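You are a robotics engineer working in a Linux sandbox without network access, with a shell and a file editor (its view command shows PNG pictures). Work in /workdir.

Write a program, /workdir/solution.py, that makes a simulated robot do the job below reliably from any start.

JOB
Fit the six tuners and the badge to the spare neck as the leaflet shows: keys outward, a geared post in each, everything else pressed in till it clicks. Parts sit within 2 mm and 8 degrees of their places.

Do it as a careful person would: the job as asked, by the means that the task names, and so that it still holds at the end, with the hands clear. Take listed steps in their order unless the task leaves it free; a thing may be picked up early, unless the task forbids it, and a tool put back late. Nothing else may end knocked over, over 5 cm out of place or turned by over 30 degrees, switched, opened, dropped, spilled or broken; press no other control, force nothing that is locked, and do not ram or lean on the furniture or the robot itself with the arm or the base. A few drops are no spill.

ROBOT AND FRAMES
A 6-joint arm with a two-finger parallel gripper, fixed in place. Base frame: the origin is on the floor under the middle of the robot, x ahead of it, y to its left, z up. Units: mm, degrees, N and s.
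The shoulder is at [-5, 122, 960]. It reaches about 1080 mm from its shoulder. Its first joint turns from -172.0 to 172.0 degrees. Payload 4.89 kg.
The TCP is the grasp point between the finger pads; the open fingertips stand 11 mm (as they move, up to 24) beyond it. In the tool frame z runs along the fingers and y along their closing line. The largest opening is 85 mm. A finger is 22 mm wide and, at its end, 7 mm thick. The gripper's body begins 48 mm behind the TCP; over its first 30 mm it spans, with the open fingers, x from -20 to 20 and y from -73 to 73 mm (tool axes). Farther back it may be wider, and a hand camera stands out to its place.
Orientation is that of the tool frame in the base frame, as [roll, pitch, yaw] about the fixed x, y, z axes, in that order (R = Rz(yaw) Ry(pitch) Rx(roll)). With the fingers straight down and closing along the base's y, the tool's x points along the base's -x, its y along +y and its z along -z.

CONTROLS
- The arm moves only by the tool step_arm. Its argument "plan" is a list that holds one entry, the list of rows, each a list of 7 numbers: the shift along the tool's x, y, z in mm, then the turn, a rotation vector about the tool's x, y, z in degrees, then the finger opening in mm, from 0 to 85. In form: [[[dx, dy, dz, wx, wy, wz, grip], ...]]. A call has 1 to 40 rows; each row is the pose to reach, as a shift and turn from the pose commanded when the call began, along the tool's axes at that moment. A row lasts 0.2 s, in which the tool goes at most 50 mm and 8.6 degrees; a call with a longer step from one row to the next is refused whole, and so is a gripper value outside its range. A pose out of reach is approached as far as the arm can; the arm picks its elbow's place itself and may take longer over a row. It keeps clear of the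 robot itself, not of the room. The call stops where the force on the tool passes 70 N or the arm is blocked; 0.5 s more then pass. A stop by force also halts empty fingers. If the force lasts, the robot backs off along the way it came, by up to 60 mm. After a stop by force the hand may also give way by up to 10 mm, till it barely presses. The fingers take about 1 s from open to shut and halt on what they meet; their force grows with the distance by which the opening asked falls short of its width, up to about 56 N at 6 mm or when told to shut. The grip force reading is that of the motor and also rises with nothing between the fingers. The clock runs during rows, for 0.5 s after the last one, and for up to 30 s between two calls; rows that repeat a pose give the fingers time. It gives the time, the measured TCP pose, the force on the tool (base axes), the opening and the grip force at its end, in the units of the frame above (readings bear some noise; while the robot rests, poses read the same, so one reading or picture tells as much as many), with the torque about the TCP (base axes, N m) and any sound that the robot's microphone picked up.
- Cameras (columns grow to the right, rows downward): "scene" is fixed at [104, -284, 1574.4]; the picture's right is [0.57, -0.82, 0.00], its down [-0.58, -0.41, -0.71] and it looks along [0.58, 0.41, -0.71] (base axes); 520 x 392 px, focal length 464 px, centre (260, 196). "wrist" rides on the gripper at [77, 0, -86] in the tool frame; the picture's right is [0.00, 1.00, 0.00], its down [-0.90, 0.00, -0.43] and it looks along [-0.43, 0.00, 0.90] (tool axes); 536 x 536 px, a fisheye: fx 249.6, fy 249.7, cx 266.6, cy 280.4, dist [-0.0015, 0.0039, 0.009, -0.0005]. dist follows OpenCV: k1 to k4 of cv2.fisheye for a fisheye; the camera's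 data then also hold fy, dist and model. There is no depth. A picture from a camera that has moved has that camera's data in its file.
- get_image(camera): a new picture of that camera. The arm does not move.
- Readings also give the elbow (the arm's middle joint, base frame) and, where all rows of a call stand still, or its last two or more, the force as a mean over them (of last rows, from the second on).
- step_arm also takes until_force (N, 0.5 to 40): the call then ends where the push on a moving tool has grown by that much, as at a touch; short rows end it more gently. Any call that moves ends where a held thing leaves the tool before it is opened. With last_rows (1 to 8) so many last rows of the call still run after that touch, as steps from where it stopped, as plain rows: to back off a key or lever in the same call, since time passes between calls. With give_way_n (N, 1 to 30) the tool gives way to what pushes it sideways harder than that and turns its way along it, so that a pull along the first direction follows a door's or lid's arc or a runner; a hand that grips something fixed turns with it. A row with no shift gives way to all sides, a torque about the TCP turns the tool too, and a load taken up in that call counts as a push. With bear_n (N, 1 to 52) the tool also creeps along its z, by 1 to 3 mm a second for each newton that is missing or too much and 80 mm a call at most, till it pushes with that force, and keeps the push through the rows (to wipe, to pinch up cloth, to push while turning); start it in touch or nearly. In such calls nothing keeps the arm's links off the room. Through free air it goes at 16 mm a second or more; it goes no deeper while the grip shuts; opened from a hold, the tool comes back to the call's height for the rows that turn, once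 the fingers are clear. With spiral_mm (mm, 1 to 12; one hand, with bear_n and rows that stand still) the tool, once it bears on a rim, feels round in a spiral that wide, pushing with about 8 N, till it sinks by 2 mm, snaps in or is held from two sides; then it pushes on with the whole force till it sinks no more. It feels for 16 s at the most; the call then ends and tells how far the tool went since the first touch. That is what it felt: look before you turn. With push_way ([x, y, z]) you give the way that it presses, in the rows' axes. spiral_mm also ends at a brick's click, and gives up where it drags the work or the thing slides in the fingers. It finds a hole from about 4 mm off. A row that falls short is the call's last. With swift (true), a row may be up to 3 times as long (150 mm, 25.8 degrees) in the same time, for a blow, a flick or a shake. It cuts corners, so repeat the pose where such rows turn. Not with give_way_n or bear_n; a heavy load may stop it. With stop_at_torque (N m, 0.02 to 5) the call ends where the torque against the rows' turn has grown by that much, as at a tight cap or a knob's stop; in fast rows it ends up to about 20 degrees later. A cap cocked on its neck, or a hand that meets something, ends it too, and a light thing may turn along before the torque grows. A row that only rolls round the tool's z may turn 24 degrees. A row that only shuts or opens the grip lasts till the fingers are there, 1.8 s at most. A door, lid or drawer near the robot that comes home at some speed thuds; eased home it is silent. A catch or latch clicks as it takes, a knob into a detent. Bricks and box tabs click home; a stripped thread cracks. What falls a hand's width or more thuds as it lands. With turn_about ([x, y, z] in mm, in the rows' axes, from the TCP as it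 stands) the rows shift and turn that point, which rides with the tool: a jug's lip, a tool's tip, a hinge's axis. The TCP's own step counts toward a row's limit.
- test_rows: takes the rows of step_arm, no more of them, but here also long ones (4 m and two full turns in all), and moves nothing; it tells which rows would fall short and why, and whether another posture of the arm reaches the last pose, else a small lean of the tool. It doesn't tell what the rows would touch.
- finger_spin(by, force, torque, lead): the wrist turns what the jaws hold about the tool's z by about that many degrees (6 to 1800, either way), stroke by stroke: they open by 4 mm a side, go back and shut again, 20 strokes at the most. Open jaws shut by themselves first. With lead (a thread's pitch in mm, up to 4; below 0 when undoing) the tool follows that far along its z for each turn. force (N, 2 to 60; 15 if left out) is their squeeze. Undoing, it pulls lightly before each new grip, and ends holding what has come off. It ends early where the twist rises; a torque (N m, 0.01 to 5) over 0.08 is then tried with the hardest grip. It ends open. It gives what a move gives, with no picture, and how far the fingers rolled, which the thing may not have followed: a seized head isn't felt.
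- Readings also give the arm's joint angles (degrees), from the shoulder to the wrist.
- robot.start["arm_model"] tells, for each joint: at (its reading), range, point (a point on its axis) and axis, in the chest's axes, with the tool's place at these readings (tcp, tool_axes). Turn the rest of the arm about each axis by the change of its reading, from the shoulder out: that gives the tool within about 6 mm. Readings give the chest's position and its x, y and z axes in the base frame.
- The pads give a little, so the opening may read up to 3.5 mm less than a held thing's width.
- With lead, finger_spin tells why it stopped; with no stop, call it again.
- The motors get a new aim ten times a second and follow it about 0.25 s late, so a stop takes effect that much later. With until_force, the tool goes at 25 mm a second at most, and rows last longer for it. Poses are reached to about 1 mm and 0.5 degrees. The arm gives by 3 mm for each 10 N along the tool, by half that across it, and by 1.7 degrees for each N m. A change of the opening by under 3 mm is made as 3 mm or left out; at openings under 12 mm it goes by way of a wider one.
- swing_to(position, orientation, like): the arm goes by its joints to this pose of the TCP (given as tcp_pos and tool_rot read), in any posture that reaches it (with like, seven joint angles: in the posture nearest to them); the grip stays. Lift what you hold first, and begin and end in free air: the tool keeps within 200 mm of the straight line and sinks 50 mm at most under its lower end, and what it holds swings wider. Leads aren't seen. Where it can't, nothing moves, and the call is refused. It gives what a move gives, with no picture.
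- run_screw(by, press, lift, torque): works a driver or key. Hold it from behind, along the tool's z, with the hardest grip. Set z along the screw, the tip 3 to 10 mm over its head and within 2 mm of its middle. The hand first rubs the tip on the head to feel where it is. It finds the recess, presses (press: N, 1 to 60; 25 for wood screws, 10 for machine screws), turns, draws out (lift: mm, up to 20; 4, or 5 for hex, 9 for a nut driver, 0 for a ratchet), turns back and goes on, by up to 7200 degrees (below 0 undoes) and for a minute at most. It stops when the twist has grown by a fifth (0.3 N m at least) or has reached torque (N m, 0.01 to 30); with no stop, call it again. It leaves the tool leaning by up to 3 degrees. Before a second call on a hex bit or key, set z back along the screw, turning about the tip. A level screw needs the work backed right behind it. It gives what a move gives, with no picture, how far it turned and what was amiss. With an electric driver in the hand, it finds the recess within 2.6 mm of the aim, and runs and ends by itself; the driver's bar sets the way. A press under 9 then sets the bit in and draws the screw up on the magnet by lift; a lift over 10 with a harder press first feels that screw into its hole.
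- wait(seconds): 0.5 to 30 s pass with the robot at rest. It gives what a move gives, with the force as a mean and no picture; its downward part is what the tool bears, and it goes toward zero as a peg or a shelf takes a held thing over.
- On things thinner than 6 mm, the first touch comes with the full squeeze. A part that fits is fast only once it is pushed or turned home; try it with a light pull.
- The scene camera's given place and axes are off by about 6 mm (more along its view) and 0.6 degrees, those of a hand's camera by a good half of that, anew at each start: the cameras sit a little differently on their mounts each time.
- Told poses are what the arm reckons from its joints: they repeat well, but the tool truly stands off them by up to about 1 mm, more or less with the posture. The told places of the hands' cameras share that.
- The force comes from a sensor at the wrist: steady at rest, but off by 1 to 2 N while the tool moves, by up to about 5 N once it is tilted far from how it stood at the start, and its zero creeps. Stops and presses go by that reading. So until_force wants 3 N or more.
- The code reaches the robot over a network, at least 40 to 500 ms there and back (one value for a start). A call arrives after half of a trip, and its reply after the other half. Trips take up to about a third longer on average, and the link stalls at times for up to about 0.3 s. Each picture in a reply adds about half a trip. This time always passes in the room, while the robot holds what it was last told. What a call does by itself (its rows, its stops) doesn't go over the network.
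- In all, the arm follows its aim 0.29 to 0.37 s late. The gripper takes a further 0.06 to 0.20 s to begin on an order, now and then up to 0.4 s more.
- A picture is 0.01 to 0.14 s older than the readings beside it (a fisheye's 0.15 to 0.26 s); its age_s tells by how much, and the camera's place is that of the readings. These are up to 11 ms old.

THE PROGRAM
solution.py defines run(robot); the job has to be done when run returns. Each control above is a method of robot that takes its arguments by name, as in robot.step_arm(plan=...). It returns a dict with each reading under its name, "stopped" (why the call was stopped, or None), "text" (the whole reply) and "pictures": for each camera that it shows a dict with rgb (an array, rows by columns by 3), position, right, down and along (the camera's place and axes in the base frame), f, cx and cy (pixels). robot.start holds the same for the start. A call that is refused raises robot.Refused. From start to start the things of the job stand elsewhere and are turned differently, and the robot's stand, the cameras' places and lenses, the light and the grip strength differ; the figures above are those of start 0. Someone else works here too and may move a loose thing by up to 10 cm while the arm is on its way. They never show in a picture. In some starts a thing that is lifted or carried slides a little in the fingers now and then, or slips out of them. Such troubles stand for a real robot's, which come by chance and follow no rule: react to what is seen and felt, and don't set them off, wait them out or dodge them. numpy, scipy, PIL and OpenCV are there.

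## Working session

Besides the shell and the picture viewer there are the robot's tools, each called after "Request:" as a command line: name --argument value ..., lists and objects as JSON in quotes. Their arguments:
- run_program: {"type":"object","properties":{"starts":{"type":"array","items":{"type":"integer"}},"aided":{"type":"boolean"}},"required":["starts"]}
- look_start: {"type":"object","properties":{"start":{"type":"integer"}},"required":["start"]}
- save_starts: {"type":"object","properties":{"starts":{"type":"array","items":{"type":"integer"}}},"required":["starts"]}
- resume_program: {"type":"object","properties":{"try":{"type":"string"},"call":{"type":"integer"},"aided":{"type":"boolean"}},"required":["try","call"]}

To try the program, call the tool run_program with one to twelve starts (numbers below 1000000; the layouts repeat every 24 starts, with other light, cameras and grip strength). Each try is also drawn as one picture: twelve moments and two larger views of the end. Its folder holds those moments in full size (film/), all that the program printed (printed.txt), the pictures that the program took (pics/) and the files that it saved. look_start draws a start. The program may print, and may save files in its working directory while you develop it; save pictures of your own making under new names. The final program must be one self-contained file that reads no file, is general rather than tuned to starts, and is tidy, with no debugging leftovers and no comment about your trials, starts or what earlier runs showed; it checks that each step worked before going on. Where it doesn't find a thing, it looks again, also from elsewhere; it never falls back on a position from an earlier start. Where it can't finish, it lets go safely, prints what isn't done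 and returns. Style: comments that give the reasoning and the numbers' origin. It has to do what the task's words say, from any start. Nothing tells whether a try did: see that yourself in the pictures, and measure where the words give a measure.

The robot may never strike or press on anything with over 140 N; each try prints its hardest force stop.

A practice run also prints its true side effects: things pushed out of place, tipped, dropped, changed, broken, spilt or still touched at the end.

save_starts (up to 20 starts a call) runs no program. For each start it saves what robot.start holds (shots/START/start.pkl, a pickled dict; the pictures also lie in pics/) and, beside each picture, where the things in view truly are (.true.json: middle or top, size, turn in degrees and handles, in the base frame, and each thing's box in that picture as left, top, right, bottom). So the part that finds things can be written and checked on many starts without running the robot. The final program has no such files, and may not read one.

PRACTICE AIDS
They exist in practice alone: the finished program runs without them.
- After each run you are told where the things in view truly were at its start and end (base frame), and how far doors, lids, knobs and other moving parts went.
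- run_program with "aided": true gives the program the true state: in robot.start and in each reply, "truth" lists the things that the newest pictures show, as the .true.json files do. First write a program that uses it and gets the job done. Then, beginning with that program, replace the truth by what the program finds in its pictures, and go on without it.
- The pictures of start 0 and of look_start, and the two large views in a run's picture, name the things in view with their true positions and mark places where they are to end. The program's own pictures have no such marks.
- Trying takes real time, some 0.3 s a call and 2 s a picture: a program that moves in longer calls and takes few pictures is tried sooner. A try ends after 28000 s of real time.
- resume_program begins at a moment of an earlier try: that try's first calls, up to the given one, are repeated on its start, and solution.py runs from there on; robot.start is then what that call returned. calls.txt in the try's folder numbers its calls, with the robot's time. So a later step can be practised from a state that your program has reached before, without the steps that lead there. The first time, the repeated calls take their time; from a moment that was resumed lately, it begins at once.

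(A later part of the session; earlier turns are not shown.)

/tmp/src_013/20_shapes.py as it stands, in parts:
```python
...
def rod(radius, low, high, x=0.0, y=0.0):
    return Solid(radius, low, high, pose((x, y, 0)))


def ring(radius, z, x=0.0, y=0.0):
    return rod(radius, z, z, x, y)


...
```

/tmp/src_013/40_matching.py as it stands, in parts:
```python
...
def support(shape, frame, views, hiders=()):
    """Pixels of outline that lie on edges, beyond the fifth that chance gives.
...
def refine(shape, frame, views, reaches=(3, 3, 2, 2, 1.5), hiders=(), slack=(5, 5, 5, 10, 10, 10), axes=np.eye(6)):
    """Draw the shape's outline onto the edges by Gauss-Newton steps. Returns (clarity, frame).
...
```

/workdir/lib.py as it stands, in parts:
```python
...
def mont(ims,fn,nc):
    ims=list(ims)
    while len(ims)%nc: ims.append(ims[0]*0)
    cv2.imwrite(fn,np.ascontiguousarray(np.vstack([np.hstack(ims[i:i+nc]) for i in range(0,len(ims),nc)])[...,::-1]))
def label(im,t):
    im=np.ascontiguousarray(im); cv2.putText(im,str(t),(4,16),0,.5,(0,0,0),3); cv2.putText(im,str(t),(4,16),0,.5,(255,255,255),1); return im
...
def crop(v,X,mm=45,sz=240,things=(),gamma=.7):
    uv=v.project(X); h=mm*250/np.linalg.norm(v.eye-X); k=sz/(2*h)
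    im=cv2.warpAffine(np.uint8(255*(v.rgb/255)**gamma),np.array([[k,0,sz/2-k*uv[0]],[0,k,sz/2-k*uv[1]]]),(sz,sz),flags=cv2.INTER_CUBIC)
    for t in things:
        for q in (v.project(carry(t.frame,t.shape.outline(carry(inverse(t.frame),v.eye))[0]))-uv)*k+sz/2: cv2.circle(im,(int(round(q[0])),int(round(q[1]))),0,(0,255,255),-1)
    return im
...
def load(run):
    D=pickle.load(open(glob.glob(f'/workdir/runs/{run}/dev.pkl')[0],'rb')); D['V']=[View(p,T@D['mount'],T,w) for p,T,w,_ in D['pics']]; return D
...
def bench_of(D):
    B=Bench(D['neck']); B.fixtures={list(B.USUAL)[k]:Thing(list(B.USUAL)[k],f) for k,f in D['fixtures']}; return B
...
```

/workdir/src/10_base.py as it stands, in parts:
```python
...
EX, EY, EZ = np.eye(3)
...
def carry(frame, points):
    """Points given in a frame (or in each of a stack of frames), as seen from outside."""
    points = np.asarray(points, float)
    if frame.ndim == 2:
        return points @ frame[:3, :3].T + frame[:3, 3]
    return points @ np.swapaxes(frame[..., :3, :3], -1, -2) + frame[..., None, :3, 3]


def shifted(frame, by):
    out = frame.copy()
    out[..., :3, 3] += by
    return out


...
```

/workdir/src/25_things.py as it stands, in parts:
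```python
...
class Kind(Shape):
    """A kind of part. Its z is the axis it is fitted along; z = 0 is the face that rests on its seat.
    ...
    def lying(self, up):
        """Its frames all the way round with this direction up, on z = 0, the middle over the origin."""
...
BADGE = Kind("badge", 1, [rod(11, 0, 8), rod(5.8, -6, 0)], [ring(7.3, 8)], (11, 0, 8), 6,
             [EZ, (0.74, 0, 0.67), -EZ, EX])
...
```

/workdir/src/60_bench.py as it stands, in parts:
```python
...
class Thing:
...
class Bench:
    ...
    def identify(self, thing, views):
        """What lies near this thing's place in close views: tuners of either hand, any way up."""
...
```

Request:
run_program --starts '[1,3,4,5,6,7]' --aided true

```text
start 1: the program ran to its end; ended at 1484 s after 587 calls; force stops 0; side effects: none; picture: runs/014_start1/film.png
truly, at the start (base frame, mm): geared post middle [553.0, 138.0, 762.0], turned 73.0 degrees; geared post middle [475.0, 118.0, 762.0], turned 153.0 degrees; geared post middle [613.0, 191.0, 762.0], turned 156.0 degrees; geared post middle [636.0, 263.0, 762.0], turned -114.0 degrees; geared post middle [664.0, 175.0, 762.0], turned -77.0 degrees; geared post middle [791.0, 298.0, 762.0], turned -113.0 degrees; treble tuner middle [608.0, 651.0, 750.0], turned 90.0 degrees; treble tuner middle [660.0, 364.0, 749.0], turned -99.0 degrees; treble tuner middle [466.0, 399.0, 750.0], turned -174.0 degrees; bass tuner middle [607.0, 722.0, 752.0], turned 130.0 degrees; bass tuner middle [665.0, 547.0, 750.0], turned 77.0 degrees; bass tuner middle [665.0, 458.0, 752.0], turned 39.0 degrees; tuner cap middle [555.0, 5.0, 763.0], turned -92.0 degrees; tuner cap middle [598.0, 3.0, 763.0], turned -92.0 degrees;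 tuner cap middle [641.0, 1.0, 763.0], turned -92.0 degrees; tuner cap middle [684.0, 0.0, 763.0], turned -92.0 degrees
truly, at the end (base frame, mm): treble tuner middle [754.0, 247.0, 792.0], turned -90.0 degrees; treble tuner middle [754.0, 203.0, 792.0], turned -89.0 degrees; treble tuner middle [754.0, 291.0, 792.0], turned -90.0 degrees; bass tuner middle [676.0, 203.0, 792.0], turned -90.0 degrees; bass tuner middle [676.0, 246.0, 792.0], turned -89.0 degrees; bass tuner middle [676.0, 291.0, 792.0], turned -90.0 degrees; tuner cap middle [737.0, 294.0, 803.0], turned -92.0 degrees; tuner cap middle [737.0, 206.0, 803.0], turned -108.0 degrees; tuner cap middle [737.0, 250.0, 803.0], turned -107.0 degrees; tuner cap middle [693.0, 294.0, 803.0], turned -108.0 degrees; tuner cap middle [693.0, 206.0, 803.0], turned -78.0 degrees; tuner cap middle [693.0, 250.0, 803.0], turned -107.0 degrees; pearl badge middle [715.0, 167.0, 789.0], turned 149.0 degrees; badge holder middle [560.0, 190.0, 747.0], turned -90.0 degrees; tuner holder middle [560.0, 450.0, 750.0], turned -90.0 degrees; gear holder middle [664.0, 25.0, 760.0], turned -92.0 degrees
Setback: the bass tuner is not in its seat.
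Setback: there is no bass tuner where one was expected.
Setback: there is no bass tuner where one was expected.
All parts are fitted.

start 3: the program ran to its end; ended at 1413 s after 579 calls; force stops 0; side effects: none; picture: runs/014_start3/film.png
truly, at the start (base frame, mm): geared post middle [576.0, -129.0, 762.0], turned 172.0 degrees; geared post middle [745.0, 6.0, 762.0], turned -168.0 degrees; geared post middle [911.0, 131.0, 762.0], turned -141.0 degrees; geared post middle [817.0, -179.0, 762.0], turned 87.0 degrees; geared post middle [1002.0, -91.0, 762.0], turned 109.0 degrees; geared post middle [602.0, 13.0, 762.0], turned -176.0 degrees; treble tuner middle [677.0, 472.0, 762.0], turned -90.0 degrees; treble tuner middle [752.0, 47.0, 752.0], turned -59.0 degrees; treble tuner middle [677.0, 222.0, 762.0], turned -90.0 degrees; bass tuner middle [582.0, 334.0, 750.0], turned 7.0 degrees; bass tuner middle [759.0, 406.0, 752.0], turned 28.0 degrees; bass tuner middle [590.0, 126.0, 750.0], turned -31.0 degrees; tuner cap middle [673.0, -98.0, 763.0], turned -88.0 degrees; tuner cap middle [716.0, -97.0, 763.0], turned -88.0 degrees; tuner cap middle [759.0, -95.0, 763.0], turned -88.0 degrees; tuner cap middle [802.0, -93.0, 763.0], turned -88.0 degrees
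truly, at the end (base frame, mm): treble tuner middle [854.0, 147.0, 792.0], turned -89.0 degrees; treble tuner middle [854.0, 102.0, 792.0], turned -90.0 degrees; treble tuner middle [854.0, 190.0, 792.0], turned -91.0 degrees; bass tuner middle [776.0, 103.0, 792.0], turned -91.0 degrees; bass tuner middle [776.0, 191.0, 792.0], turned -90.0 degrees; bass tuner middle [776.0, 146.0, 793.0], turned -88.0 degrees; tuner cap middle [837.0, 106.0, 803.0], turned -103.0 degrees; tuner cap middle [837.0, 150.0, 803.0], turned -102.0 degrees; tuner cap middle [837.0, 194.0, 803.0], turned -102.0 degrees; tuner cap middle [793.0, 194.0, 803.0], turned -104.0 degrees; tuner cap middle [793.0, 150.0, 804.0], turned -88.0 degrees; tuner cap middle [793.0, 106.0, 803.0], turned -102.0 degrees; pearl badge middle [815.0, 67.0, 789.0], turned -88.0 degrees; badge holder middle [660.0, 90.0, 747.0], turned -90.0 degrees; tuner holder middle [660.0, 350.0, 750.0], turned -90.0 degrees; gear holder middle [779.0, -70.0, 760.0], turned -88.0 degrees
Setback: there is no room to grip the post.
Setback: there is no post where one was expected.
Setback: the badge is not in the fingers as it should be.
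Setback: there is no room to grip the badge.
Setback: there is no room to grip the badge.
Setback: the badge is not in its seat.
All parts are fitted.

start 4: the program ran to its end; ended at 1543 s after 601 calls; force stops 0; side effects: none; picture: runs/014_start4/film.png
truly, at the start (base frame, mm): geared post middle [508.0, -6.0, 762.0], turned -66.0 degrees; geared post middle [557.0, 136.0, 762.0], turned 82.0 degrees; geared post middle [715.0, 155.0, 762.0], turned -82.0 degrees; geared post middle [826.0, 301.0, 762.0], turned -29.0 degrees; geared post middle [827.0, 192.0, 762.0], turned -10.0 degrees; geared post middle [851.0, 145.0, 762.0], turned -150.0 degrees; treble tuner middle [629.0, 522.0, 762.0], turned -94.0 degrees; treble tuner middle [620.0, 372.0, 762.0], turned -94.0 degrees; treble tuner middle [614.0, 272.0, 762.0], turned -94.0 degrees; bass tuner middle [592.0, 474.0, 762.0], turned -94.0 degrees; bass tuner middle [667.0, 636.0, 752.0], turned 161.0 degrees; bass tuner middle [691.0, 260.0, 752.0], turned 168.0 degrees; tuner cap middle [566.0, -15.0, 763.0], turned -94.0 degrees; tuner cap middle [608.0, -18.0, 763.0], turned -94.0 degrees; tuner cap middle [651.0, -22.0, 763.0], turned -94.0 degrees; tuner cap middle [694.0, -25.0, 763.0], turned -94.0 degrees
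truly, at the end (base frame, mm): treble tuner middle [804.0, 152.0, 792.0], turned -90.0 degrees; treble tuner middle [804.0, 241.0, 792.0], turned -89.0 degrees; treble tuner middle [804.0, 197.0, 792.0], turned -89.0 degrees; bass tuner middle [726.0, 240.0, 792.0], turned -89.0 degrees; bass tuner middle [726.0, 197.0, 792.0], turned -91.0 degrees; bass tuner middle [726.0, 152.0, 792.0], turned -90.0 degrees; tuner cap middle [743.0, 200.0, 803.0], turned -109.0 degrees; tuner cap middle [743.0, 156.0, 803.0], turned -81.0 degrees; tuner cap middle [787.0, 200.0, 803.0], turned -111.0 degrees; tuner cap middle [743.0, 244.0, 803.0], turned -110.0 degrees; tuner cap middle [787.0, 156.0, 803.0], turned -111.0 degrees; tuner cap middle [787.0, 244.0, 803.0], turned -93.0 degrees; pearl badge middle [765.0, 117.0, 789.0], turned 126.0 degrees; badge holder middle [610.0, 140.0, 747.0], turned -90.0 degrees; tuner holder middle [605.0, 402.0, 750.0], turned -94.0 degrees; gear holder middle [674.0, 2.0, 760.0], turned -95.0 degrees
Setback: the part does not go in.
All parts are fitted.

start 5: the program ran to its end; ended at 1897 s after 732 calls; force stops 1, the hardest at 70 N; side effects: none; picture: runs/014_start5/film.png
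truly, at the start (base frame, mm): geared post middle [760.0, 116.0, 762.0], turned 110.0 degrees; geared post middle [513.0, 190.0, 762.0], turned 80.0 degrees; geared post middle [461.0, 183.0, 762.0], turned 177.0 degrees; geared post middle [771.0, 1.0, 762.0], turned -77.0 degrees; geared post middle [604.0, 286.0, 762.0], turned 34.0 degrees; geared post middle [758.0, 76.0, 762.0], turned -178.0 degrees; treble tuner middle [528.0, 497.0, 762.0], turned -89.0 degrees; treble tuner middle [583.0, 113.0, 752.0], turned -146.0 degrees; treble tuner middle [428.0, 435.0, 750.0], turned 11.0 degrees; bass tuner middle [737.0, 575.0, 750.0], turned 154.0 degrees; bass tuner middle [547.0, 672.0, 750.0], turned -85.0 degrees; bass tuner middle [497.0, 296.0, 762.0], turned -89.0 degrees; tuner cap middle [503.0, -27.0, 763.0], turned -90.0 degrees; tuner cap middle [546.0, -27.0, 763.0], turned -90.0 degrees; tuner cap middle [589.0, -27.0, 763.0], turned -90.0 degrees; tuner cap middle [632.0, -27.0, 763.0], turned -90.0 degrees
truly, at the end (base frame, mm): treble tuner middle [704.0, 197.0, 792.0], turned -89.0 degrees; treble tuner middle [704.0, 241.0, 792.0], turned -89.0 degrees; treble tuner middle [704.0, 153.0, 792.0], turned -88.0 degrees; bass tuner middle [626.0, 152.0, 792.0], turned -88.0 degrees; bass tuner middle [626.0, 197.0, 792.0], turned -90.0 degrees; bass tuner middle [626.0, 240.0, 792.0], turned -89.0 degrees; tuner cap middle [687.0, 244.0, 803.0], turned -91.0 degrees; tuner cap middle [687.0, 156.0, 803.0], turned -106.0 degrees; tuner cap middle [643.0, 156.0, 803.0], turned -120.0 degrees; tuner cap middle [643.0, 200.0, 803.0], turned -122.0 degrees; tuner cap middle [643.0, 244.0, 803.0], turned -106.0 degrees; tuner cap middle [687.0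, 200.0, 803.0], turned -76.0 degrees; pearl badge middle [665.0, 117.0, 789.0], turned -96.0 degrees; badge holder middle [510.0, 140.0, 747.0], turned -90.0 degrees; tuner holder middle [513.0, 375.0, 750.0], turned -89.0 degrees; gear holder middle [610.0, -3.0, 760.0], turned -90.0 degrees
Setback: the treble tuner is not in the fingers as it should be.
Setback: the treble tuner is not in the fingers as it should be.
Setback: the treble tuner is not in the fingers as it should be.
Setback: the badge is not in the fingers as it should be.
Setback: the badge is not in the fingers as it should be.
All parts are fitted.

start 6: the program ran to its end; ended at 1506 s after 587 calls; force stops 0; side effects: none; picture: runs/014_start6/film.png
truly, at the start (base frame, mm): geared post middle [705.0, 171.0, 762.0], turned -39.0 degrees; geared post middle [663.0, 266.0, 762.0], turned -92.0 degrees; geared post middle [585.0, 254.0, 762.0], turned -68.0 degrees; geared post middle [546.0, 122.0, 762.0], turned 172.0 degrees; geared post middle [898.0, 86.0, 762.0], turned 42.0 degrees; treble tuner middle [587.0, 706.0, 752.0], turned 68.0 degrees; treble tuner middle [703.0, 373.0, 752.0], turned 84.0 degrees; treble tuner middle [547.0, 190.0, 750.0], turned -38.0 degrees; bass tuner middle [593.0, 522.0, 762.0], turned -90.0 degrees; bass tuner middle [715.0, 531.0, 752.0], turned -12.0 degrees; bass tuner middle [702.0, 460.0, 752.0], turned -159.0 degrees; tuner cap middle [558.0, 20.0, 763.0], turned -90.0 degrees; tuner cap middle [601.0, 20.0, 763.0], turned -90.0 degrees; tuner cap middle [644.0, 20.0, 763.0], turned -90.0 degrees; tuner cap middle [687.0, 20.0, 763.0], turned -90.0 degrees; tuner cap middle [730.0, 20.0, 763.0], turned -90.0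 degrees
truly, at the end (base frame, mm): treble tuner middle [804.0, 291.0, 792.0], turned -90.0 degrees; treble tuner middle [804.0, 202.0, 792.0], turned -92.0 degrees; treble tuner middle [804.0, 247.0, 792.0], turned -90.0 degrees; bass tuner middle [726.0, 202.0, 792.0], turned -89.0 degrees; bass tuner middle [726.0, 290.0, 792.0], turned -89.0 degrees; bass tuner middle [726.0, 246.0, 792.0], turned -90.0 degrees; tuner cap middle [743.0, 250.0, 803.0], turned -106.0 degrees; tuner cap middle [743.0, 206.0, 803.0], turned -63.0 degrees; tuner cap middle [787.0, 294.0, 803.0], turned -75.0 degrees; tuner cap middle [787.0, 250.0, 803.0], turned -106.0 degrees; tuner cap middle [743.0, 294.0, 803.0], turned -106.0 degrees; tuner cap middle [787.0, 206.0, 803.0], turned -46.0 degrees; pearl badge middle [765.0, 167.0, 789.0], turned 71.0 degrees; badge holder middle [610.0, 190.0, 747.0], turned -90.0 degrees; tuner holder middle [610.0, 450.0, 750.0], turned -90.0 degrees; gear holder middle [665.0, 44.0, 760.0], turned -90.0 degrees
Setback: the part does not go in.
All parts are fitted.

start 7: the program ran to its end; ended at 1335 s after 563 calls; force stops 0; side effects: none; picture: runs/014_start7/film.png
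truly, at the start (base frame, mm): geared post middle [600.0, 251.0, 762.0], turned 172.0 degrees; geared post middle [662.0, 242.0, 762.0], turned -122.0 degrees; geared post middle [955.0, 412.0, 762.0], turned 99.0 degrees; geared post middle [824.0, 446.0, 762.0], turned 133.0 degrees; geared post middle [828.0, 189.0, 762.0], turned 145.0 degrees; geared post middle [522.0, 226.0, 762.0], turned -178.0 degrees; treble tuner middle [721.0, 461.0, 752.0], turned 10.0 degrees; treble tuner middle [522.0, 326.0, 750.0], turned -10.0 degrees; treble tuner middle [674.0, 199.0, 752.0], turned 121.0 degrees; bass tuner middle [703.0, 592.0, 750.0], turned -14.0 degrees; bass tuner middle [593.0, 472.0, 762.0], turned -90.0 degrees; bass tuner middle [593.0, 372.0, 762.0], turned -90.0 degrees; tuner cap middle [609.0, 17.0, 763.0], turned -91.0 degrees; tuner cap middle [652.0, 17.0, 763.0], turned -91.0 degrees; tuner cap middle [695.0, 16.0, 763.0], turned -91.0 degrees; tuner cap middle [738.0, 16.0, 763.0], turned -91.0 degrees
truly, at the end (base frame, mm): treble tuner middle [804.0, 247.0, 792.0], turned -89.0 degrees; treble tuner middle [804.0, 291.0, 792.0], turned -89.0 degrees; treble tuner middle [804.0, 202.0, 792.0], turned -91.0 degrees; bass tuner middle [726.0, 202.0, 792.0], turned -89.0 degrees; bass tuner middle [726.0, 290.0, 792.0], turned -90.0 degrees; bass tuner middle [726.0, 247.0, 792.0], turned -91.0 degrees; tuner cap middle [787.0, 250.0, 803.0], turned -91.0 degrees; tuner cap middle [787.0, 206.0, 803.0], turned -106.0 degrees; tuner cap middle [743.0, 206.0, 803.0], turned -122.0 degrees; tuner cap middle [743.0, 250.0, 803.0], turned -123.0 degrees; tuner cap middle [743.0, 294.0, 803.0], turned -61.0 degrees; tuner cap middle [787.0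, 294.0, 803.0], turned -76.0 degrees; pearl badge middle [765.0, 167.0, 789.0], turned -66.0 degrees; badge holder middle [610.0, 190.0, 747.0], turned -90.0 degrees; tuner holder middle [609.0, 450.0, 750.0], turned -90.0 degrees; gear holder middle [716.0, 40.0, 760.0], turned -91.0 degrees
All parts are fitted.
```

```bash
cd /workdir; cat > lg.py <<'EOF'
import sys,re
r=sys.argv[1]; before=int(sys.argv[2]) if len(sys.argv)>2 else 8; after=int(sys.argv[3]) if len(sys.argv)>3 else 3
L=open(f'runs/{r}/dev.log').read().splitlines(); keep=set()
for i,l in enumerate(L):
    if '!' in l or 'thud' in l or 'passed' in l: keep|=set(range(max(i-before,0),min(i+after+1,len(L))))
last=-1
for i in sorted(keep):
    if i!=last+1: print('...')
    l=re.sub(r' +',' ',L[i]).replace("the force on the tool changed by as much as w","touch").replace("it sank and bears again, or is held from two","sank").replace("'until_force'","uf").replace("'bear_n'","bear").replace("'spiral_mm'","sp").replace(' tuner','').replace('[ ','[').replace(' ]',']').replace(' []','')
    print(l[:230]); last=i
EOF
python lg.py 014_start1 10 4; tail -1 runs/014_start*/dev.log | grep end
```

```text
...
 466 take <plan 8.6 w18 tilt 12> -> <bass [-38.9 -3.3 51.5] tilt 0 key 180 s0.00>
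 476 lastlook pic64 s0.56 moved [-0.1 -0.1 -0.] [-0. -0. -0.7]
 495 regard pic65 moved [0.3 -0.2 0.2] [0.6 -0. -3.3] lean 10 truth-est [-1.8 -0.8 2.5] tilt 12 vs 0
 499 send#198 t460.4 {uf: 5} @[-21.6 7.2 92.7] off [-0. -0. 10.1] tilt 10 F [0.0, 0.3, 0.8] w 18.1 touch
 524 send#199 t477.8 {bear: 30, sp: 3} @[-22. 4.8 89.4] off [-0.4 -2.4 -3.3] tilt 10 F [-0.48, -1.57, 7.95] w 17.6 
 529 regard pic66 moved [0.2 -0.2 0.1] [0.4 0.1 -2.4] lean 10 truth-est [-0.9 -0.5 0.1] tilt 24 vs 0
 534 send#203 t485.7 {uf: 5} @[-20.8 6.9 90.2] off [0.5 0.2 7.5] tilt 10 F [0.1, -0.2, 0.9] w 17.6 touch
 555 send#204 t500.8 {bear: 30, sp: 5} @[-21. 3.5 85.4] off [-0.2 -3.4 -4.8] tilt 12 F [-0.47, -0.06, 9.53] w 17.3 sank 
 556 <let_go <bass [-38.6 -7.7 54.6] tilt 2 key -179 s0.64>
 558 seated [67] False
 558 !bring Setback('the bass is not in its seat')
 558 >search_for <bass [-38.6 -7.7 54.6] tilt 2 key -179 s0.64>
 571 seated [68, 69, 70] False
 602 <fixtures_stand True
 610 found <ba [-51.7 207.8 12.3] tilt 47 key -42 s0.54> <ba [-16. 7.1 57.2] tilt 19 key 67 s0.22> <ba [41.9 18.2 26.3] tilt 84 key 151 s0.21> {'thorough': True}
 626 !inspect Setback('there is no bass where one was expected')
 626 >search_for <bass [-16. 7.1 57.2] tilt 19 key 67 s0.22>
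 639 seated [81, 82, 83] False
 662 <fixtures_stand True
 668 found <ba [-51.7 207.8 12.3] tilt 47 key -42 s0.54> <ba [-37.9 -8.9 56.7] tilt 17 key -171 s0.53> <ba [41.9 18.2 26.3] tilt 84 key 151 s0.21> {'thorough': True}
...
 685 take <plan 6.2 w18 tilt 16> -> <bass [-38.9 -3.3 51.5] tilt 0 key 180 s0.00>
 692 lastlook pic95 s0.58 moved [0.3 0.2 -0.] [0. 0. -0.5]
 703 regard pic96 moved [0.1 0. 0.1] [0. -0.2 0.5] lean 0 truth-est [-0.2 0.6 0.5] tilt 2 vs 0
 707 send#276 t662.2 {uf: 5} @[-22.3 7.6 89.7] off [-0.3 -0.1 10.4] tilt 0 F [-0.1, -0.1, 1.0] w 18.1 touch
 712 send#277 t665.8 {bear: 30, sp: 3} @[-21.7 7.5 80.3] off [0.6 -0.1 -9.4] tilt 1 F [-2.45, -0.45, 9.2] w 18.1 sank 
 713 <let_go <bass [-38.6 -3.7 52.6] tilt 1 key 180 s0.71>
 715 seated [97] True
 715 >tamp bass @[-22. 0. 49.]
 722 send#284 t676.6 {bear: 52} @[-21.8 -0.3 87.3] off [-0.2 0. -1.4] tilt 0 F [-9.72, -1.73, 33.48] w 0.0 ['heard: snap'] 
 724 >fit_one bass
 741 !inspect Setback('there is no bass where one was expected')
 741 >search_for <bass [41.9 18.2 26.3] tilt 84 key 151 s0.21>
 757 <inspect <bass [-51.6 207.5 12.3] tilt 48 key -41 s0.56>
 758 take <plan 11.2 w18 tilt 36> -> <bass [-38.9 40.8 51.5] tilt 0 key 180 s0.00>
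 766 lastlook pic104 s0.56 moved [-0.1 -0.5 0.] [0. 0. 0.7]tail: option used in invalid context -- 1
```

View /workdir/runs/014_start1/film.png

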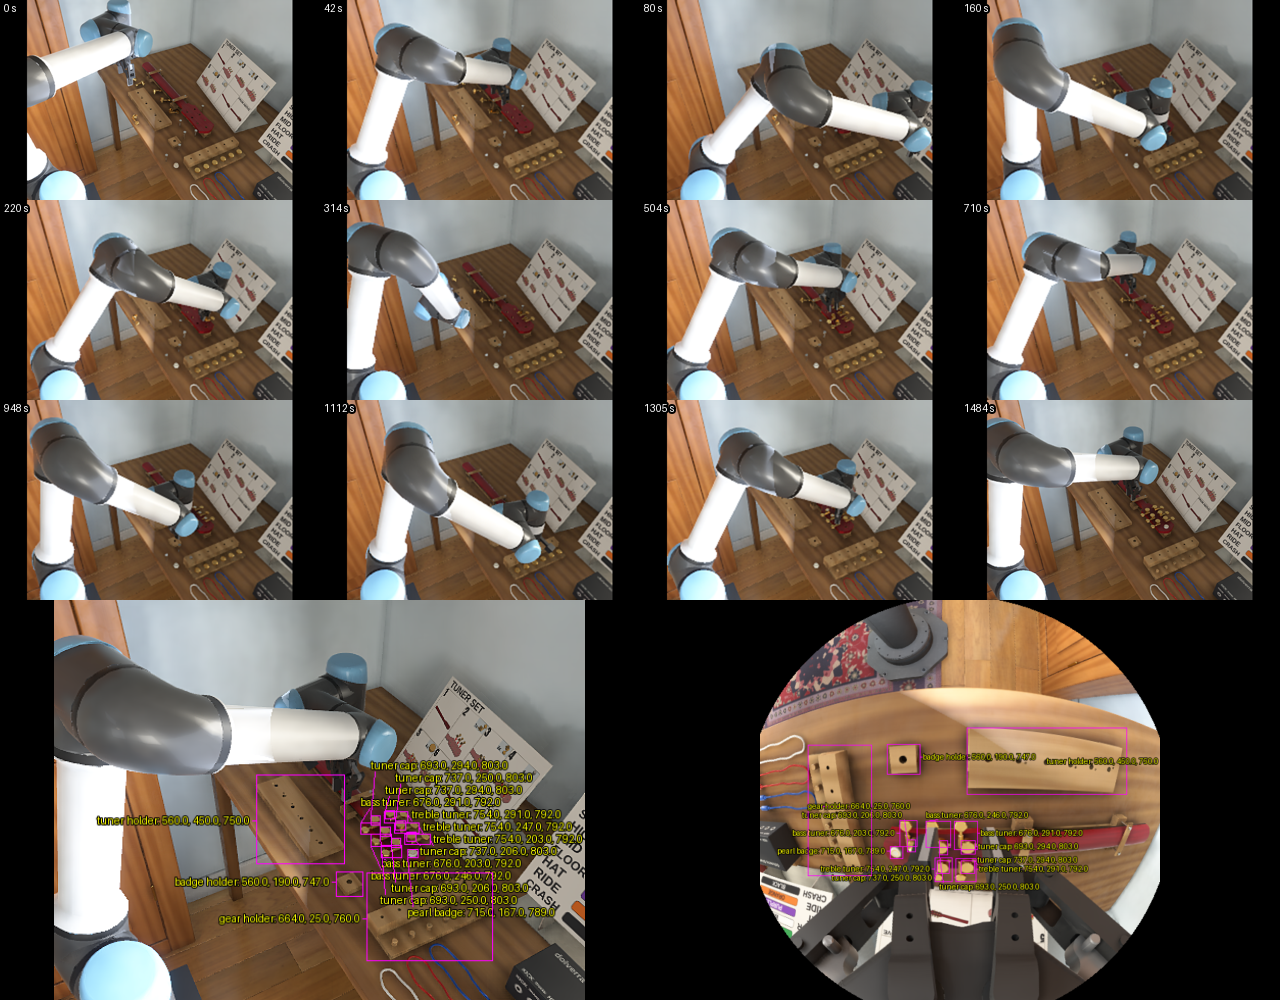

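```bash
cd /workdir && python lg.py 014_start3 6 2; echo =====4;  python lg.py 014_start4 10 5
```

```text
...
 773 lastlook pic97 s0.24 moved [-0.2 -0. -0.] [-0. 0. 0.]
 791 regard pic98 moved [-0.2 0. -0.1] [0. 0. 0.] lean 0 truth-est [0.6 -0.4 -0.] tilt 1 vs 0
 799 <let_go <post [-22.3 0.1 51.9] tilt 0 key 120 s0.31>
 801 seated [99] True
 801 >fit_one post
 816 <inspect <post [186.2 -241.8 22.5] tilt 2 key 90 s0.47>
 823 !bring Setback('there is no room to grip the post')
 838 !inspect Setback('there is no post where one was expected')
 838 >search_for <post [-221.3 201.4 23.] tilt 3 key 90 s0.21>
 851 <inspect <post [186.4 -241.6 22.4] tilt 1 key 90 s0.55>
...
1245 send#495 t1211.4 {bear: 52} @[-22.3 44.6 91.] off [-0.3 0. -1.7] tilt 0 F [-9.93, 0.58, 32.65] w 0.0 ['heard: snap'] 
1247 >fit_one badge
1262 <inspect <badge [-155.4 -130.4 6.3] tilt 0 key 90 s0.58>
1268 take <plan 6.6 w22 tilt 0> -> <badge [0. -83.1 50.] tilt 0 key 90 s0.00>
1275 lastlook pic146 s0.36 moved [0.2 -0.3 0.] [0. 0. -0.]
1282 send#511 t1251.3 {uf: 20} @[-147.3 -130.7 78.1] off [0.1 0.2 -34.] tilt 0 F [0.1, 0.9, -0.1] w 0.0 the held thing left the tool; the commanded p
1282 !bring Setback('the badge is not in the fingers as it should be')
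1283 <let_go <badge [-147.3 -130.6 51.] tilt 0 key 90 s0.58>
1285 >search_for <badge [-147.3 -130.6 51.] tilt 0 key 90 s0.58>
1309 <fixtures_stand True
1316 found <ba [-155.2 -59.9 7.2] tilt 180 key 90 s0.89> <ba [-137.9 -129.2 9.1] tilt 48 key -91 s0.50> <ba [-139.4 -72.5 10.7] tilt 90 key -91 s0.41> {'thorough': True}
1330 <inspect <badge [-155.1 -59.8 7.2] tilt 180 key 90 s0.88>
1333 !bring Setback('there is no room to grip the badge')
1346 <inspect <badge [-155. -59.9 7.2] tilt 180 key 90 s0.87>
1349 !bring Setback('there is no room to grip the badge')
1362 <inspect <badge [-138. -129.2 8.6] tilt 48 key -80 s0.47>
1365 take <plan 13.8 w22 tilt 38> -> <badge [-0. -83.1 50.] tilt 0 key 15 s0.00>
1373 lastlook pic163 s0.31 moved [-0.7 -0.3 -0.] [-0. 0. -0.1]
1386 regard pic164 moved [-0.5 -0. -0.4] [0. -0.1 0.] lean 10
1390 send#560 t1369.2 {uf: 5} @[1.4 -88.1 81.1] off [0. 0.1 5.2] tilt 10 F [-0.1, 0.5, 0.4] w 21.1 touch
1398 send#561 t1376.8 {bear: 30, sp: 3} @[0.6 -88.6 76.4] off [-0.8 -0.5 -4.7] tilt 11 F [1.04, 2.53, 7.84] w 21.1 sank 
1399 <let_go <badge [0.3 -83.1 50.6] tilt 3 key 15 s0.47>
1401 seated [165] False
1401 !bring Setback('the badge is not in its seat')
1401 >search_for <badge [0.3 -83.1 50.6] tilt 3 key 15 s0.47>
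1414 seated [166, 167, 168] True
=====4
...
 850 >fit_one post
 864 <inspect <post [-155.7 -161.6 25.7] tilt 9 key 179 s0.45>
 869 take <plan 8.3 w13 tilt 1> -> <post [22. 44.2 51.7] tilt 0 key 180 s0.00>
 876 lastlook pic98 s0.24 moved [0.3 -0. -0.] [0. 0. 0.1]
 890 regard pic99 moved [-0.4 0. -0.2] [0. 0. -0.] lean 10 truth-est [4.5 -0.3 -1.2] tilt 10 vs 0
 893 send#337 t810.4 {uf: 5} @[19.3 46.8 127.3] off [0.2 -0.2 32.9] tilt 10 F [-0.2, 0.2, 0.5] w 12.6 touch
 913 send#338 t827.7 {bear: 10, sp: 3} @[18. 47.6 124.8] off [-1.3 0.8 -2.5] tilt 11 F [-0.99, 0.17, 7.54] w 11.8 
 917 regard pic100 moved [-1. -0. -0.6] [-0. 0. 0.] lean 10 truth-est [5.7 -0.2 -2.5] tilt 10 vs 0
 920 send#342 t833.5 {uf: 5} @[19.4 46.2 125.2] off [-0.5 0.1 31.3] tilt 10 F [0.5, -0.7, 0.9] w 11.8 touch
 941 send#343 t850.9 {bear: 10, sp: 5} @[14.5 48.7 118.8] off [-4.9 2.5 -6.4] tilt 10 F [-0.87, -0.22, 7.4] w 11.8 
 942 !bring Setback('the part does not go in')
 942 >set_aside @[-175.1 410. 36.]
 955 <let_go <post [-174.5 410.2 22.4] tilt 0 key -150 s0.45>
 971 <inspect <post [-190. 414.3 5.3] tilt 86 key 75 s0.52>
 972 take <plan 17.8 w13 tilt 26> -> <post [18.1 -179.3 33.1] tilt 0 key -30 s0.00>
 979 lastlook pic104 s0.73 moved [-0.1 0.3 -0.] [0. 0. 0.6]
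```

```bash
cd /workdir && python lg.py 014_start5 5 5; echo =====6;  python lg.py 014_start6 10 5; for s in 1 3 4 5 6 7; do tail -n1 runs/014_start$s/dev.log; done
```

```text
...
 189 >fit_one treble
 217 <inspect <treble [-82.7 -86.6 11.5] tilt 46 key -65 s0.59>
 217 take <plan 8.2 w18 tilt 46> -> <treble [38.9 -47.5 51.5] tilt 0 key 0 s0.00>
 224 lastlook pic39 s0.51 moved [-0.4 0.5 -0.] [0. -0. 1.9]
 231 send#85 t166.9 {uf: 20} @[-104.2 -72.9 87.7] off [-0.1 0.2 -27.] tilt 46 F [1.2, -0.2, -2.2] w 0.0 the held thing left the tool; the commanded p
 231 !bring Setback('the treble is not in the fingers as it should be')
 232 <let_go <treble [-83. -86.1 63.3] tilt 46 key -64 s0.59>
 233 >search_for <treble [-83. -86.1 63.3] tilt 46 key -64 s0.59>
 255 <fixtures_stand True
 259 found <tr [-48. -69.5 11.2] tilt 170 key -90 s0.56> <tr [-235.5 236.5 9.9] tilt 21 key 103 s0.51> <tr [-135.2 297.7 22.2] tilt 1 key 1 s0.47> {'thorough': True}
 273 <inspect <treble [-48. -69.8 10.6] tilt 169 key -90 s0.56>
...
 614 <let_go <treble [-185. 510.3 17.8] tilt 109 key 31 s0.53>
 631 <inspect <treble [-190. 520.8 11.3] tilt 170 key 13 s0.57>
 640 take <plan 56.6 w18 tilt 10> -> <treble [-185. 510. 10.5] tilt 169 key 41 s0.00>
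 650 lastlook pic75 s0.63 moved [-0.2 0.4 0.] [-0. -0. -0.2]
 661 send#236 t619.7 {uf: 20} @[-163.7 509.4 90.6] off [-0.5 0.5 -20.5] tilt 10 F [-1.0, 0.4, -0.1] w 0.0 the held thing left the tool; the commanded p
 661 !bring Setback('the treble is not in the fingers as it should be')
 662 <let_go <treble [-150.4 521.3 68.2] tilt 170 key 13 s0.57>
 663 >search_for <treble [-150.4 521.3 68.2] tilt 170 key 13 s0.57>
 688 <fixtures_stand True
 689 found <tr [-139.1 495.4 12.2] tilt 48 key 66 s0.54> {'thorough': True}
 702 <inspect <treble [-139. 495.5 12.2] tilt 48 key 66 s0.55>
 702 take <plan 11.1 w18 tilt 38> -> <treble [38.9 40.7 51.5] tilt 0 key 0 s0.00>
 710 lastlook pic87 s0.63 moved [-0.1 0.1 -0.] [-0. -0. 0.3]
 718 send#270 t691.2 {uf: 20} @[-137.8 471.4 86.] off [-0.3 -0.2 -31.1] tilt 38 F [-1.3, 0.1, -0.5] w 0.0 the held thing left the tool; the commanded p
 718 !bring Setback('the treble is not in the fingers as it should be')
 719 <let_go <treble [-139.4 495.7 58.7] tilt 48 key 66 s0.55>
 720 >search_for <treble [-139.4 495.7 58.7] tilt 48 key 66 s0.55>
 744 <fixtures_stand True
 746 found <tr [-158.7 495.1 10.3] tilt 22 key 147 s0.61> {'thorough': True}
 759 <inspect <treble [-158.8 495.4 9.9] tilt 21 key 147 s0.62>
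...
1667 send#647 t1681.5 {bear: 52} @[-22.2 43.8 90.1] off [-0.2 0.2 -1.6] tilt 1 F [-8.8, -1.78, 33.27] w 0.0 ['heard: snap'] 
1669 >fit_one badge
1683 <inspect <badge [-173.6 -118.3 6.4] tilt 0 key 90 s0.63>
1687 take <plan 6.6 w22 tilt 0> -> <badge [0. -83.1 50.] tilt 0 key 90 s0.00>
1694 lastlook pic189 s0.46 moved [0. -0.2 -0.] [0. -0. -0.]
1697 send#662 t1718.9 {} @[-173.1 -119.1 36.9] off [0.7 -0.1 3.2] tilt 0 F [-0.8, -0.37, 2.34] w 8.8 the force on the tool passed its limit at 70 
1697 !bring Setback('the badge is not in the fingers as it should be')
1699 <let_go <badge [-173.2 -118.4 6.4] tilt 0 key 90 s0.63>
1701 >search_for <badge [-173.2 -118.4 6.4] tilt 0 key 90 s0.63>
1725 <fixtures_stand True
1731 found <ba [-168.7 -109. 8.5] tilt 48 key 49 s0.42> <ba [-78.1 -225.9 17.6] tilt 180 key 90 s0.28> <ba [-120.8 -226.1 17.5] tilt 180 key 90 s0.28> {'thorough': True}
1744 <inspect <badge [-168.2 -109. 8.5] tilt 48 key 63 s0.39>
1746 take <plan 10.3 w22 tilt 48> -> <badge [0. -83.1 50.] tilt 0 key 45 s0.00>
1753 lastlook pic200 s0.41 moved [0.1 -0.5 -0.] [-0. -0. 0.5]
1757 !bring Setback('the badge is not in the fingers as it should be')
1758 <let_go <badge [-168. -109.3 8.6] tilt 48 key 63 s0.39>
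1760 >search_for <badge [-168. -109.3 8.6] tilt 48 key 63 s0.39>
1786 <fixtures_stand True
1792 found <ba [-150. -111. 9.2] tilt 48 key -22 s0.42> <ba [-151.5 -108. 21.4] tilt 48 key -33 s0.22> <ba [-120.6 -226.1 17.4] tilt 180 key 90 s0.28> {'thorough': True}
1806 <inspect <badge [-150.1 -111.1 8.7] tilt 48 key -19 s0.39>
=====6
...
 466 >fit_one bass
 478 <inspect <bass [-61.7 209.5 11.9] tilt 46 key 120 s0.59>
 481 take <plan 10.7 w18 tilt 37> -> <bass [-38.9 -47.4 51.5] tilt 0 key 180 s0.00>
 491 lastlook pic62 s0.60 moved [-0.4 0.1 0.] [0. -0. -1.4]
 508 regard pic63 moved [-0.2 0.1 -0.1] [-0.2 -0.1 1.] lean 10 truth-est [-0.6 -0.2 1.6] tilt 2 vs 0
 512 send#195 t472.0 {uf: 5} @[-21.3 -43.2 95.1] off [0.5 0.2 10.9] tilt 10 F [-0.1, -0.7, 0.1] w 17.3 touch
 521 send#196 t479.0 {bear: 30, sp: 3} @[-22.7 -46.4 89.5] off [-1.4 -3.2 -5.6] tilt 11 F [-1.73, -0.65, 7.82] w 17.3 sank 
 526 regard pic64 moved [-0.2 -0. -0.1] [0. -0. -0.2] lean 10 truth-est [-2.2 0. 2.] tilt 8 vs 0
 531 send#200 t486.8 {uf: 5} @[-21.4 -44.1 94.5] off [0.5 -0.4 10.4] tilt 10 F [-0.6, 0.0, 0.2] w 17.3 touch
 544 send#201 t497.2 {bear: 30, sp: 5} @[-23.6 -46.3 89.2] off [-2.2 -2.2 -5.3] tilt 11 F [-0.27, -0.28, 9.46] w 17.3 sank 
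 547 !bring Setback('the part does not go in')
 547 >set_aside @[-132. 451.5 10.8]
 561 send#204 t511.6 {uf: 5} @[-129.7 439.5 46.9] off [0.9 0.2 3.2] tilt 11 F [0.5, -0.3, 1.3] w 17.3 touch
 562 <let_go <bass [-144. 440.2 12.8] tilt 21 key -152 s0.59>
 577 <inspect <bass [-48.8 281.5 11.9] tilt 47 key -92 s0.48>
 578 take <plan 6.7 w18 tilt 9> -> <bass [-205. 400. 9.6] tilt 21 key -152 s0.00>
1503  end
1427  end
1627  end
1853  end
1521  end
1373  end
```

```bash
cd /workdir && export OMP_NUM_THREADS=1 && sed -n '/fit_one badge/,$p' runs/014_start5/dev.log | tail -n 14 | cut -c1-200; sed -n '/186.4 -241.6/,+14p' runs/014_start3/dev.log | cut -c1-200; cat > t_x.py <<'EOF'
from lib import *
D=load('014_start5'); B=bench_of(D); ims=[]
for i,p in [(186,(-173.6,-118.3,7)),(187,(-173.6,-118.3,7)),(188,(-173.6,-118.3,7)),(189,(-173.6,-118.3,7)),(197,(-168,-109,8)),(198,(-168,-109,8)),(199,(-168,-109,8)),(200,(-168,-109,8))]:
    ims.append(label(crop(D['V'][i],carry(B.frame,p),20,280),i))
for i in (209,210,211,212): ims.append(label(crop(D['V'][i],carry(B.frame,(-150,-111,8)),20,280),i))
mont(ims,'v/a.png',4)
EOF
python t_x.py
```

```text
1757   !bring Setback('the badge is not in the fingers as it should be')
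1758   <let_go <badge [-168.  -109.3    8.6] tilt 48 key 63 s0.39>
1760   >search_for <badge [-168.  -109.3    8.6] tilt 48 key 63 s0.39>
1786    <fixtures_stand True
1792    found <ba [-150.  -111.     9.2] tilt 48 key -22 s0.42> <ba [-151.5 -108.    21.4] tilt 48 key -33 s0.22> <ba [-120.6 -226.1   17.4] tilt 180 key 90 s0.28> {'thorough': True}
1806   <inspect <badge [-150.1 -111.1    8.7] tilt 48 key -19 s0.39>
1813    take <plan 41.3 w22 tilt 48> -> <badge [  0.  -83.1  50. ] tilt 0 key 45 s0.00>
1825    lastlook pic211 s0.38 moved [-0.5  0.1 -0. ] [-0.   0.  -1.8]
1840    regard pic212 moved [-0.6 -0.  -0.4] [-0.  0.  0.] lean 0
1844    send#728 t1885.7 {'until_force': 5} @[  2.7 -86.6  81.1] off [0.3 0.8 5.1] tilt 0 F [-0.3, -0.3, 0.7] w 21.6 [] the force on the tool changed by as much as w
1848    send#729 t1888.8 {'bear_n': 30, 'spiral_mm': 3} @[  2.4 -87.9  74.8] off [-0.3 -1.3 -6.3] tilt 1 F [-2.49, -1.31, 9.7] w 21.6 ['heard: snap'] it sank and bears again, or is held from two 
1849    <let_go <badge [ -0.2 -83.4  48.9] tilt 1 key 45 s0.39>
1850  >withdraw
1853  end
 851   <inspect <post [ 186.4 -241.6   22.4] tilt 1 key 90 s0.55>
 854    take <plan 77.5 w13 tilt 50> -> <post [-21.9  44.1  58.2] tilt 0 key 75 s0.00>
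 861    lastlook pic109 s0.56 moved [ 0.5 -0.4 -0. ] [ 0. -0. -0.]
 875    regard pic110 moved [ 0. -0.  0.] [ 0. -0. -0.] lean 50 truth-est [ 0.5 -0.4 -1. ] tilt 1 vs 0
 882    <let_go <post [-21.7  43.8  58.1] tilt 0 key 75 s0.55>
 884    seated [111] True
 884  >fit_one cap
 899   <inspect <cap [-142.4 -248.2   22.9] tilt 0 key 90 s0.54>
 905    take <plan 6.9 w22 tilt 0> -> <cap [ 22.  -44.1  62.9] tilt 0 key 75 s0.00>
 912    lastlook pic115 s0.39 moved [ 0.3 -0.4  0. ] [ 0.  0. -0.]
 925    regard pic116 moved [-0.4 -0.  -0.3] [-0. -0. -0.] lean 0 truth-est [ 0.1  0.  -0.5] tilt 0 vs 0
 929    send#382 t915.1 {'until_force': 5} @[ 21.3 -40.7  84.1] off [ 0.2 -0.2  1.1] tilt 0 F [1.0, -0.2, -8.2] w 22.3 ['heard: snap'] the force on the tool changed by as much as w
 937    send#383 t921.4 {'bear_n': 30, 'spiral_mm': 3} @[ 21.2 -40.9  83.3] off [-0.1 -0.2 -0.8] tilt 0 F [0.14, -0.57, 8.38] w 22.3 [] it sank and bears again, or is held from two 
 938    <let_go <cap [ 22.  -44.5  63.2] tilt 0 key 74 s0.54>
 939  >fit_one cap
```

View /workdir/v/a.png

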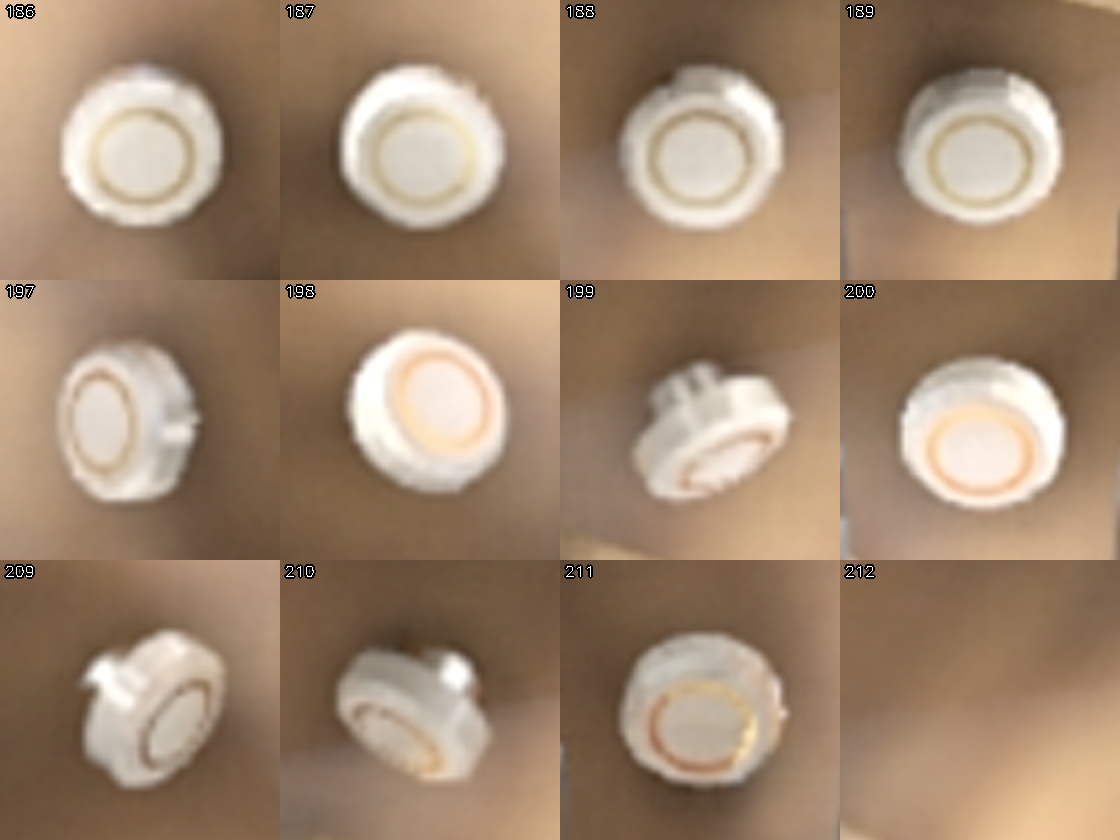

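```bash
cd /workdir && export OMP_NUM_THREADS=1 && cat > t_x.py <<'EOF'
from lib import *
seen=set()
for r in ('014_start5','014_start4','014_start3'):
  D=load(r)
  for p in D['pics']:
    for t in p[3] or []:
        k=(t['name'],)
        if k not in seen: seen.add(k); print(t)
# badge thickness by support
D=load('014_start5'); B=bench_of(D)
for idx,p,up in (((197,198,199,200),(-168.2,-109,8.5),1),((208,209,210,211),(-150.1,-111.1,8.7),1),((186,187,188,189),(-173.6,-118.3,6.4),0)):
    V=[D['V'][i] for i in idx]; x=B.identify(Thing(BADGE,shifted(BADGE.lying(BADGE.ups[up])[0],carry(B.frame,(*p[:2],0)))),V)
    for h in (5,6,7,8):
        o=''
        for st in (5,6,7):
          for ri in (6.8,7.6):
            K=Kind('b',1,[rod(11,0,h),rod(5.8,-st,0)],[ring(ri,h)],(11,0,h),6,[EZ])
            s,f=refine(K,x.frame,V,(3,3,2,2,1.5,1.5,1.5)); o+=' %.2f/%.0f(low %.1f)'%(s,support(K,f,V),carry(f,K.hull)[:,2].min()-B.frame[2,3])
        print(h,o)
EOF
python t_x.py
```

```text
{'name': 'geared post', 'centre': [760.0, 116.0, 762.0], 'size': [13.0, 13.0, 45.0], 'yaw': 110.0, 'tilt': 0, 'foot_top_z': [740.0, 785.0]}
{'name': 'treble tuner', 'centre': [528.0, 497.0, 762.0], 'size': [38.0, 52.0, 25.0], 'yaw': -89.0, 'tilt': 2, 'foot_top_z': [749.0, 776.0]}
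{'name': 'bass tuner', 'centre': [737.0, 575.0, 750.0], 'size': [38.0, 52.0, 25.0], 'yaw': 154.0, 'tilt': 21, 'foot_top_z': [728.0, 771.0]}
{'name': 'tuner cap', 'centre': [503.0, -27.0, 763.0], 'size': [22.0, 22.0, 8.0], 'yaw': -90.0, 'tilt': 0, 'foot_top_z': [759.0, 767.0]}
5  0.56/319(low -0.2) 0.55/318(low -0.2) 0.56/328(low -0.9) 0.55/323(low -0.9) 0.55/325(low -1.7) 0.54/319(low -1.7)
6  0.50/295(low -0.1) 0.46/270(low 0.2) 0.50/296(low -0.5) 0.54/324(low -0.1) 0.47/288(low -1.3) 0.47/290(low -0.9)
7  0.55/303(low -0.7) 0.54/315(low -0.8) 0.54/300(low -0.6) 0.53/312(low -0.7) 0.51/288(low -1.3) 0.50/298(low -1.2)
8  0.48/270(low -1.3) 0.46/272(low -1.4) 0.46/260(low -1.4) 0.43/261(low -1.4) 0.46/260(low -2.1) 0.43/257(low -2.1)
5  0.50/287(low 1.2) 0.44/253(low 1.0) 0.55/304(low 0.6) 0.49/277(low 0.5) 0.58/318(low 0.0) 0.51/286(low -0.1)
6  0.58/322(low 0.2) 0.54/304(low 0.3) 0.60/332(low 0.2) 0.56/314(low 0.2) 0.60/329(low -0.4) 0.57/315(low -0.3)
7  0.53/291(low -0.5) 0.52/287(low -0.5) 0.53/291(low -0.4) 0.54/293(low -0.5) 0.50/275(low -1.0) 0.52/282(low -0.7)
8  0.48/267(low -1.1) 0.44/248(low -1.3) 0.45/253(low -1.4) 0.42/235(low -1.2) 0.44/247(low -2.2) 0.41/230(low -1.8)
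5  0.67/391(low 1.3) 0.67/416(low 2.0) 0.67/391(low 0.3) 0.67/416(low 1.0) 0.67/391(low -0.7) 0.67/416(low -0.0)
6  0.66/383(low 0.5) 0.70/432(low 1.3) 0.66/383(low -0.5) 0.70/432(low 0.3) 0.66/383(low -1.5) 0.70/432(low -0.7)
7  0.62/367(low -0.5) 0.69/417(low 0.4) 0.62/367(low -1.5) 0.69/417(low -0.6) 0.62/367(low -2.4) 0.69/417(low -1.6)
8  0.59/352(low -1.3) 0.66/397(low -0.5) 0.59/352(low -2.3) 0.66/397(low -1.5) 0.59/352(low -3.2) 0.66/397(low -2.5)
```

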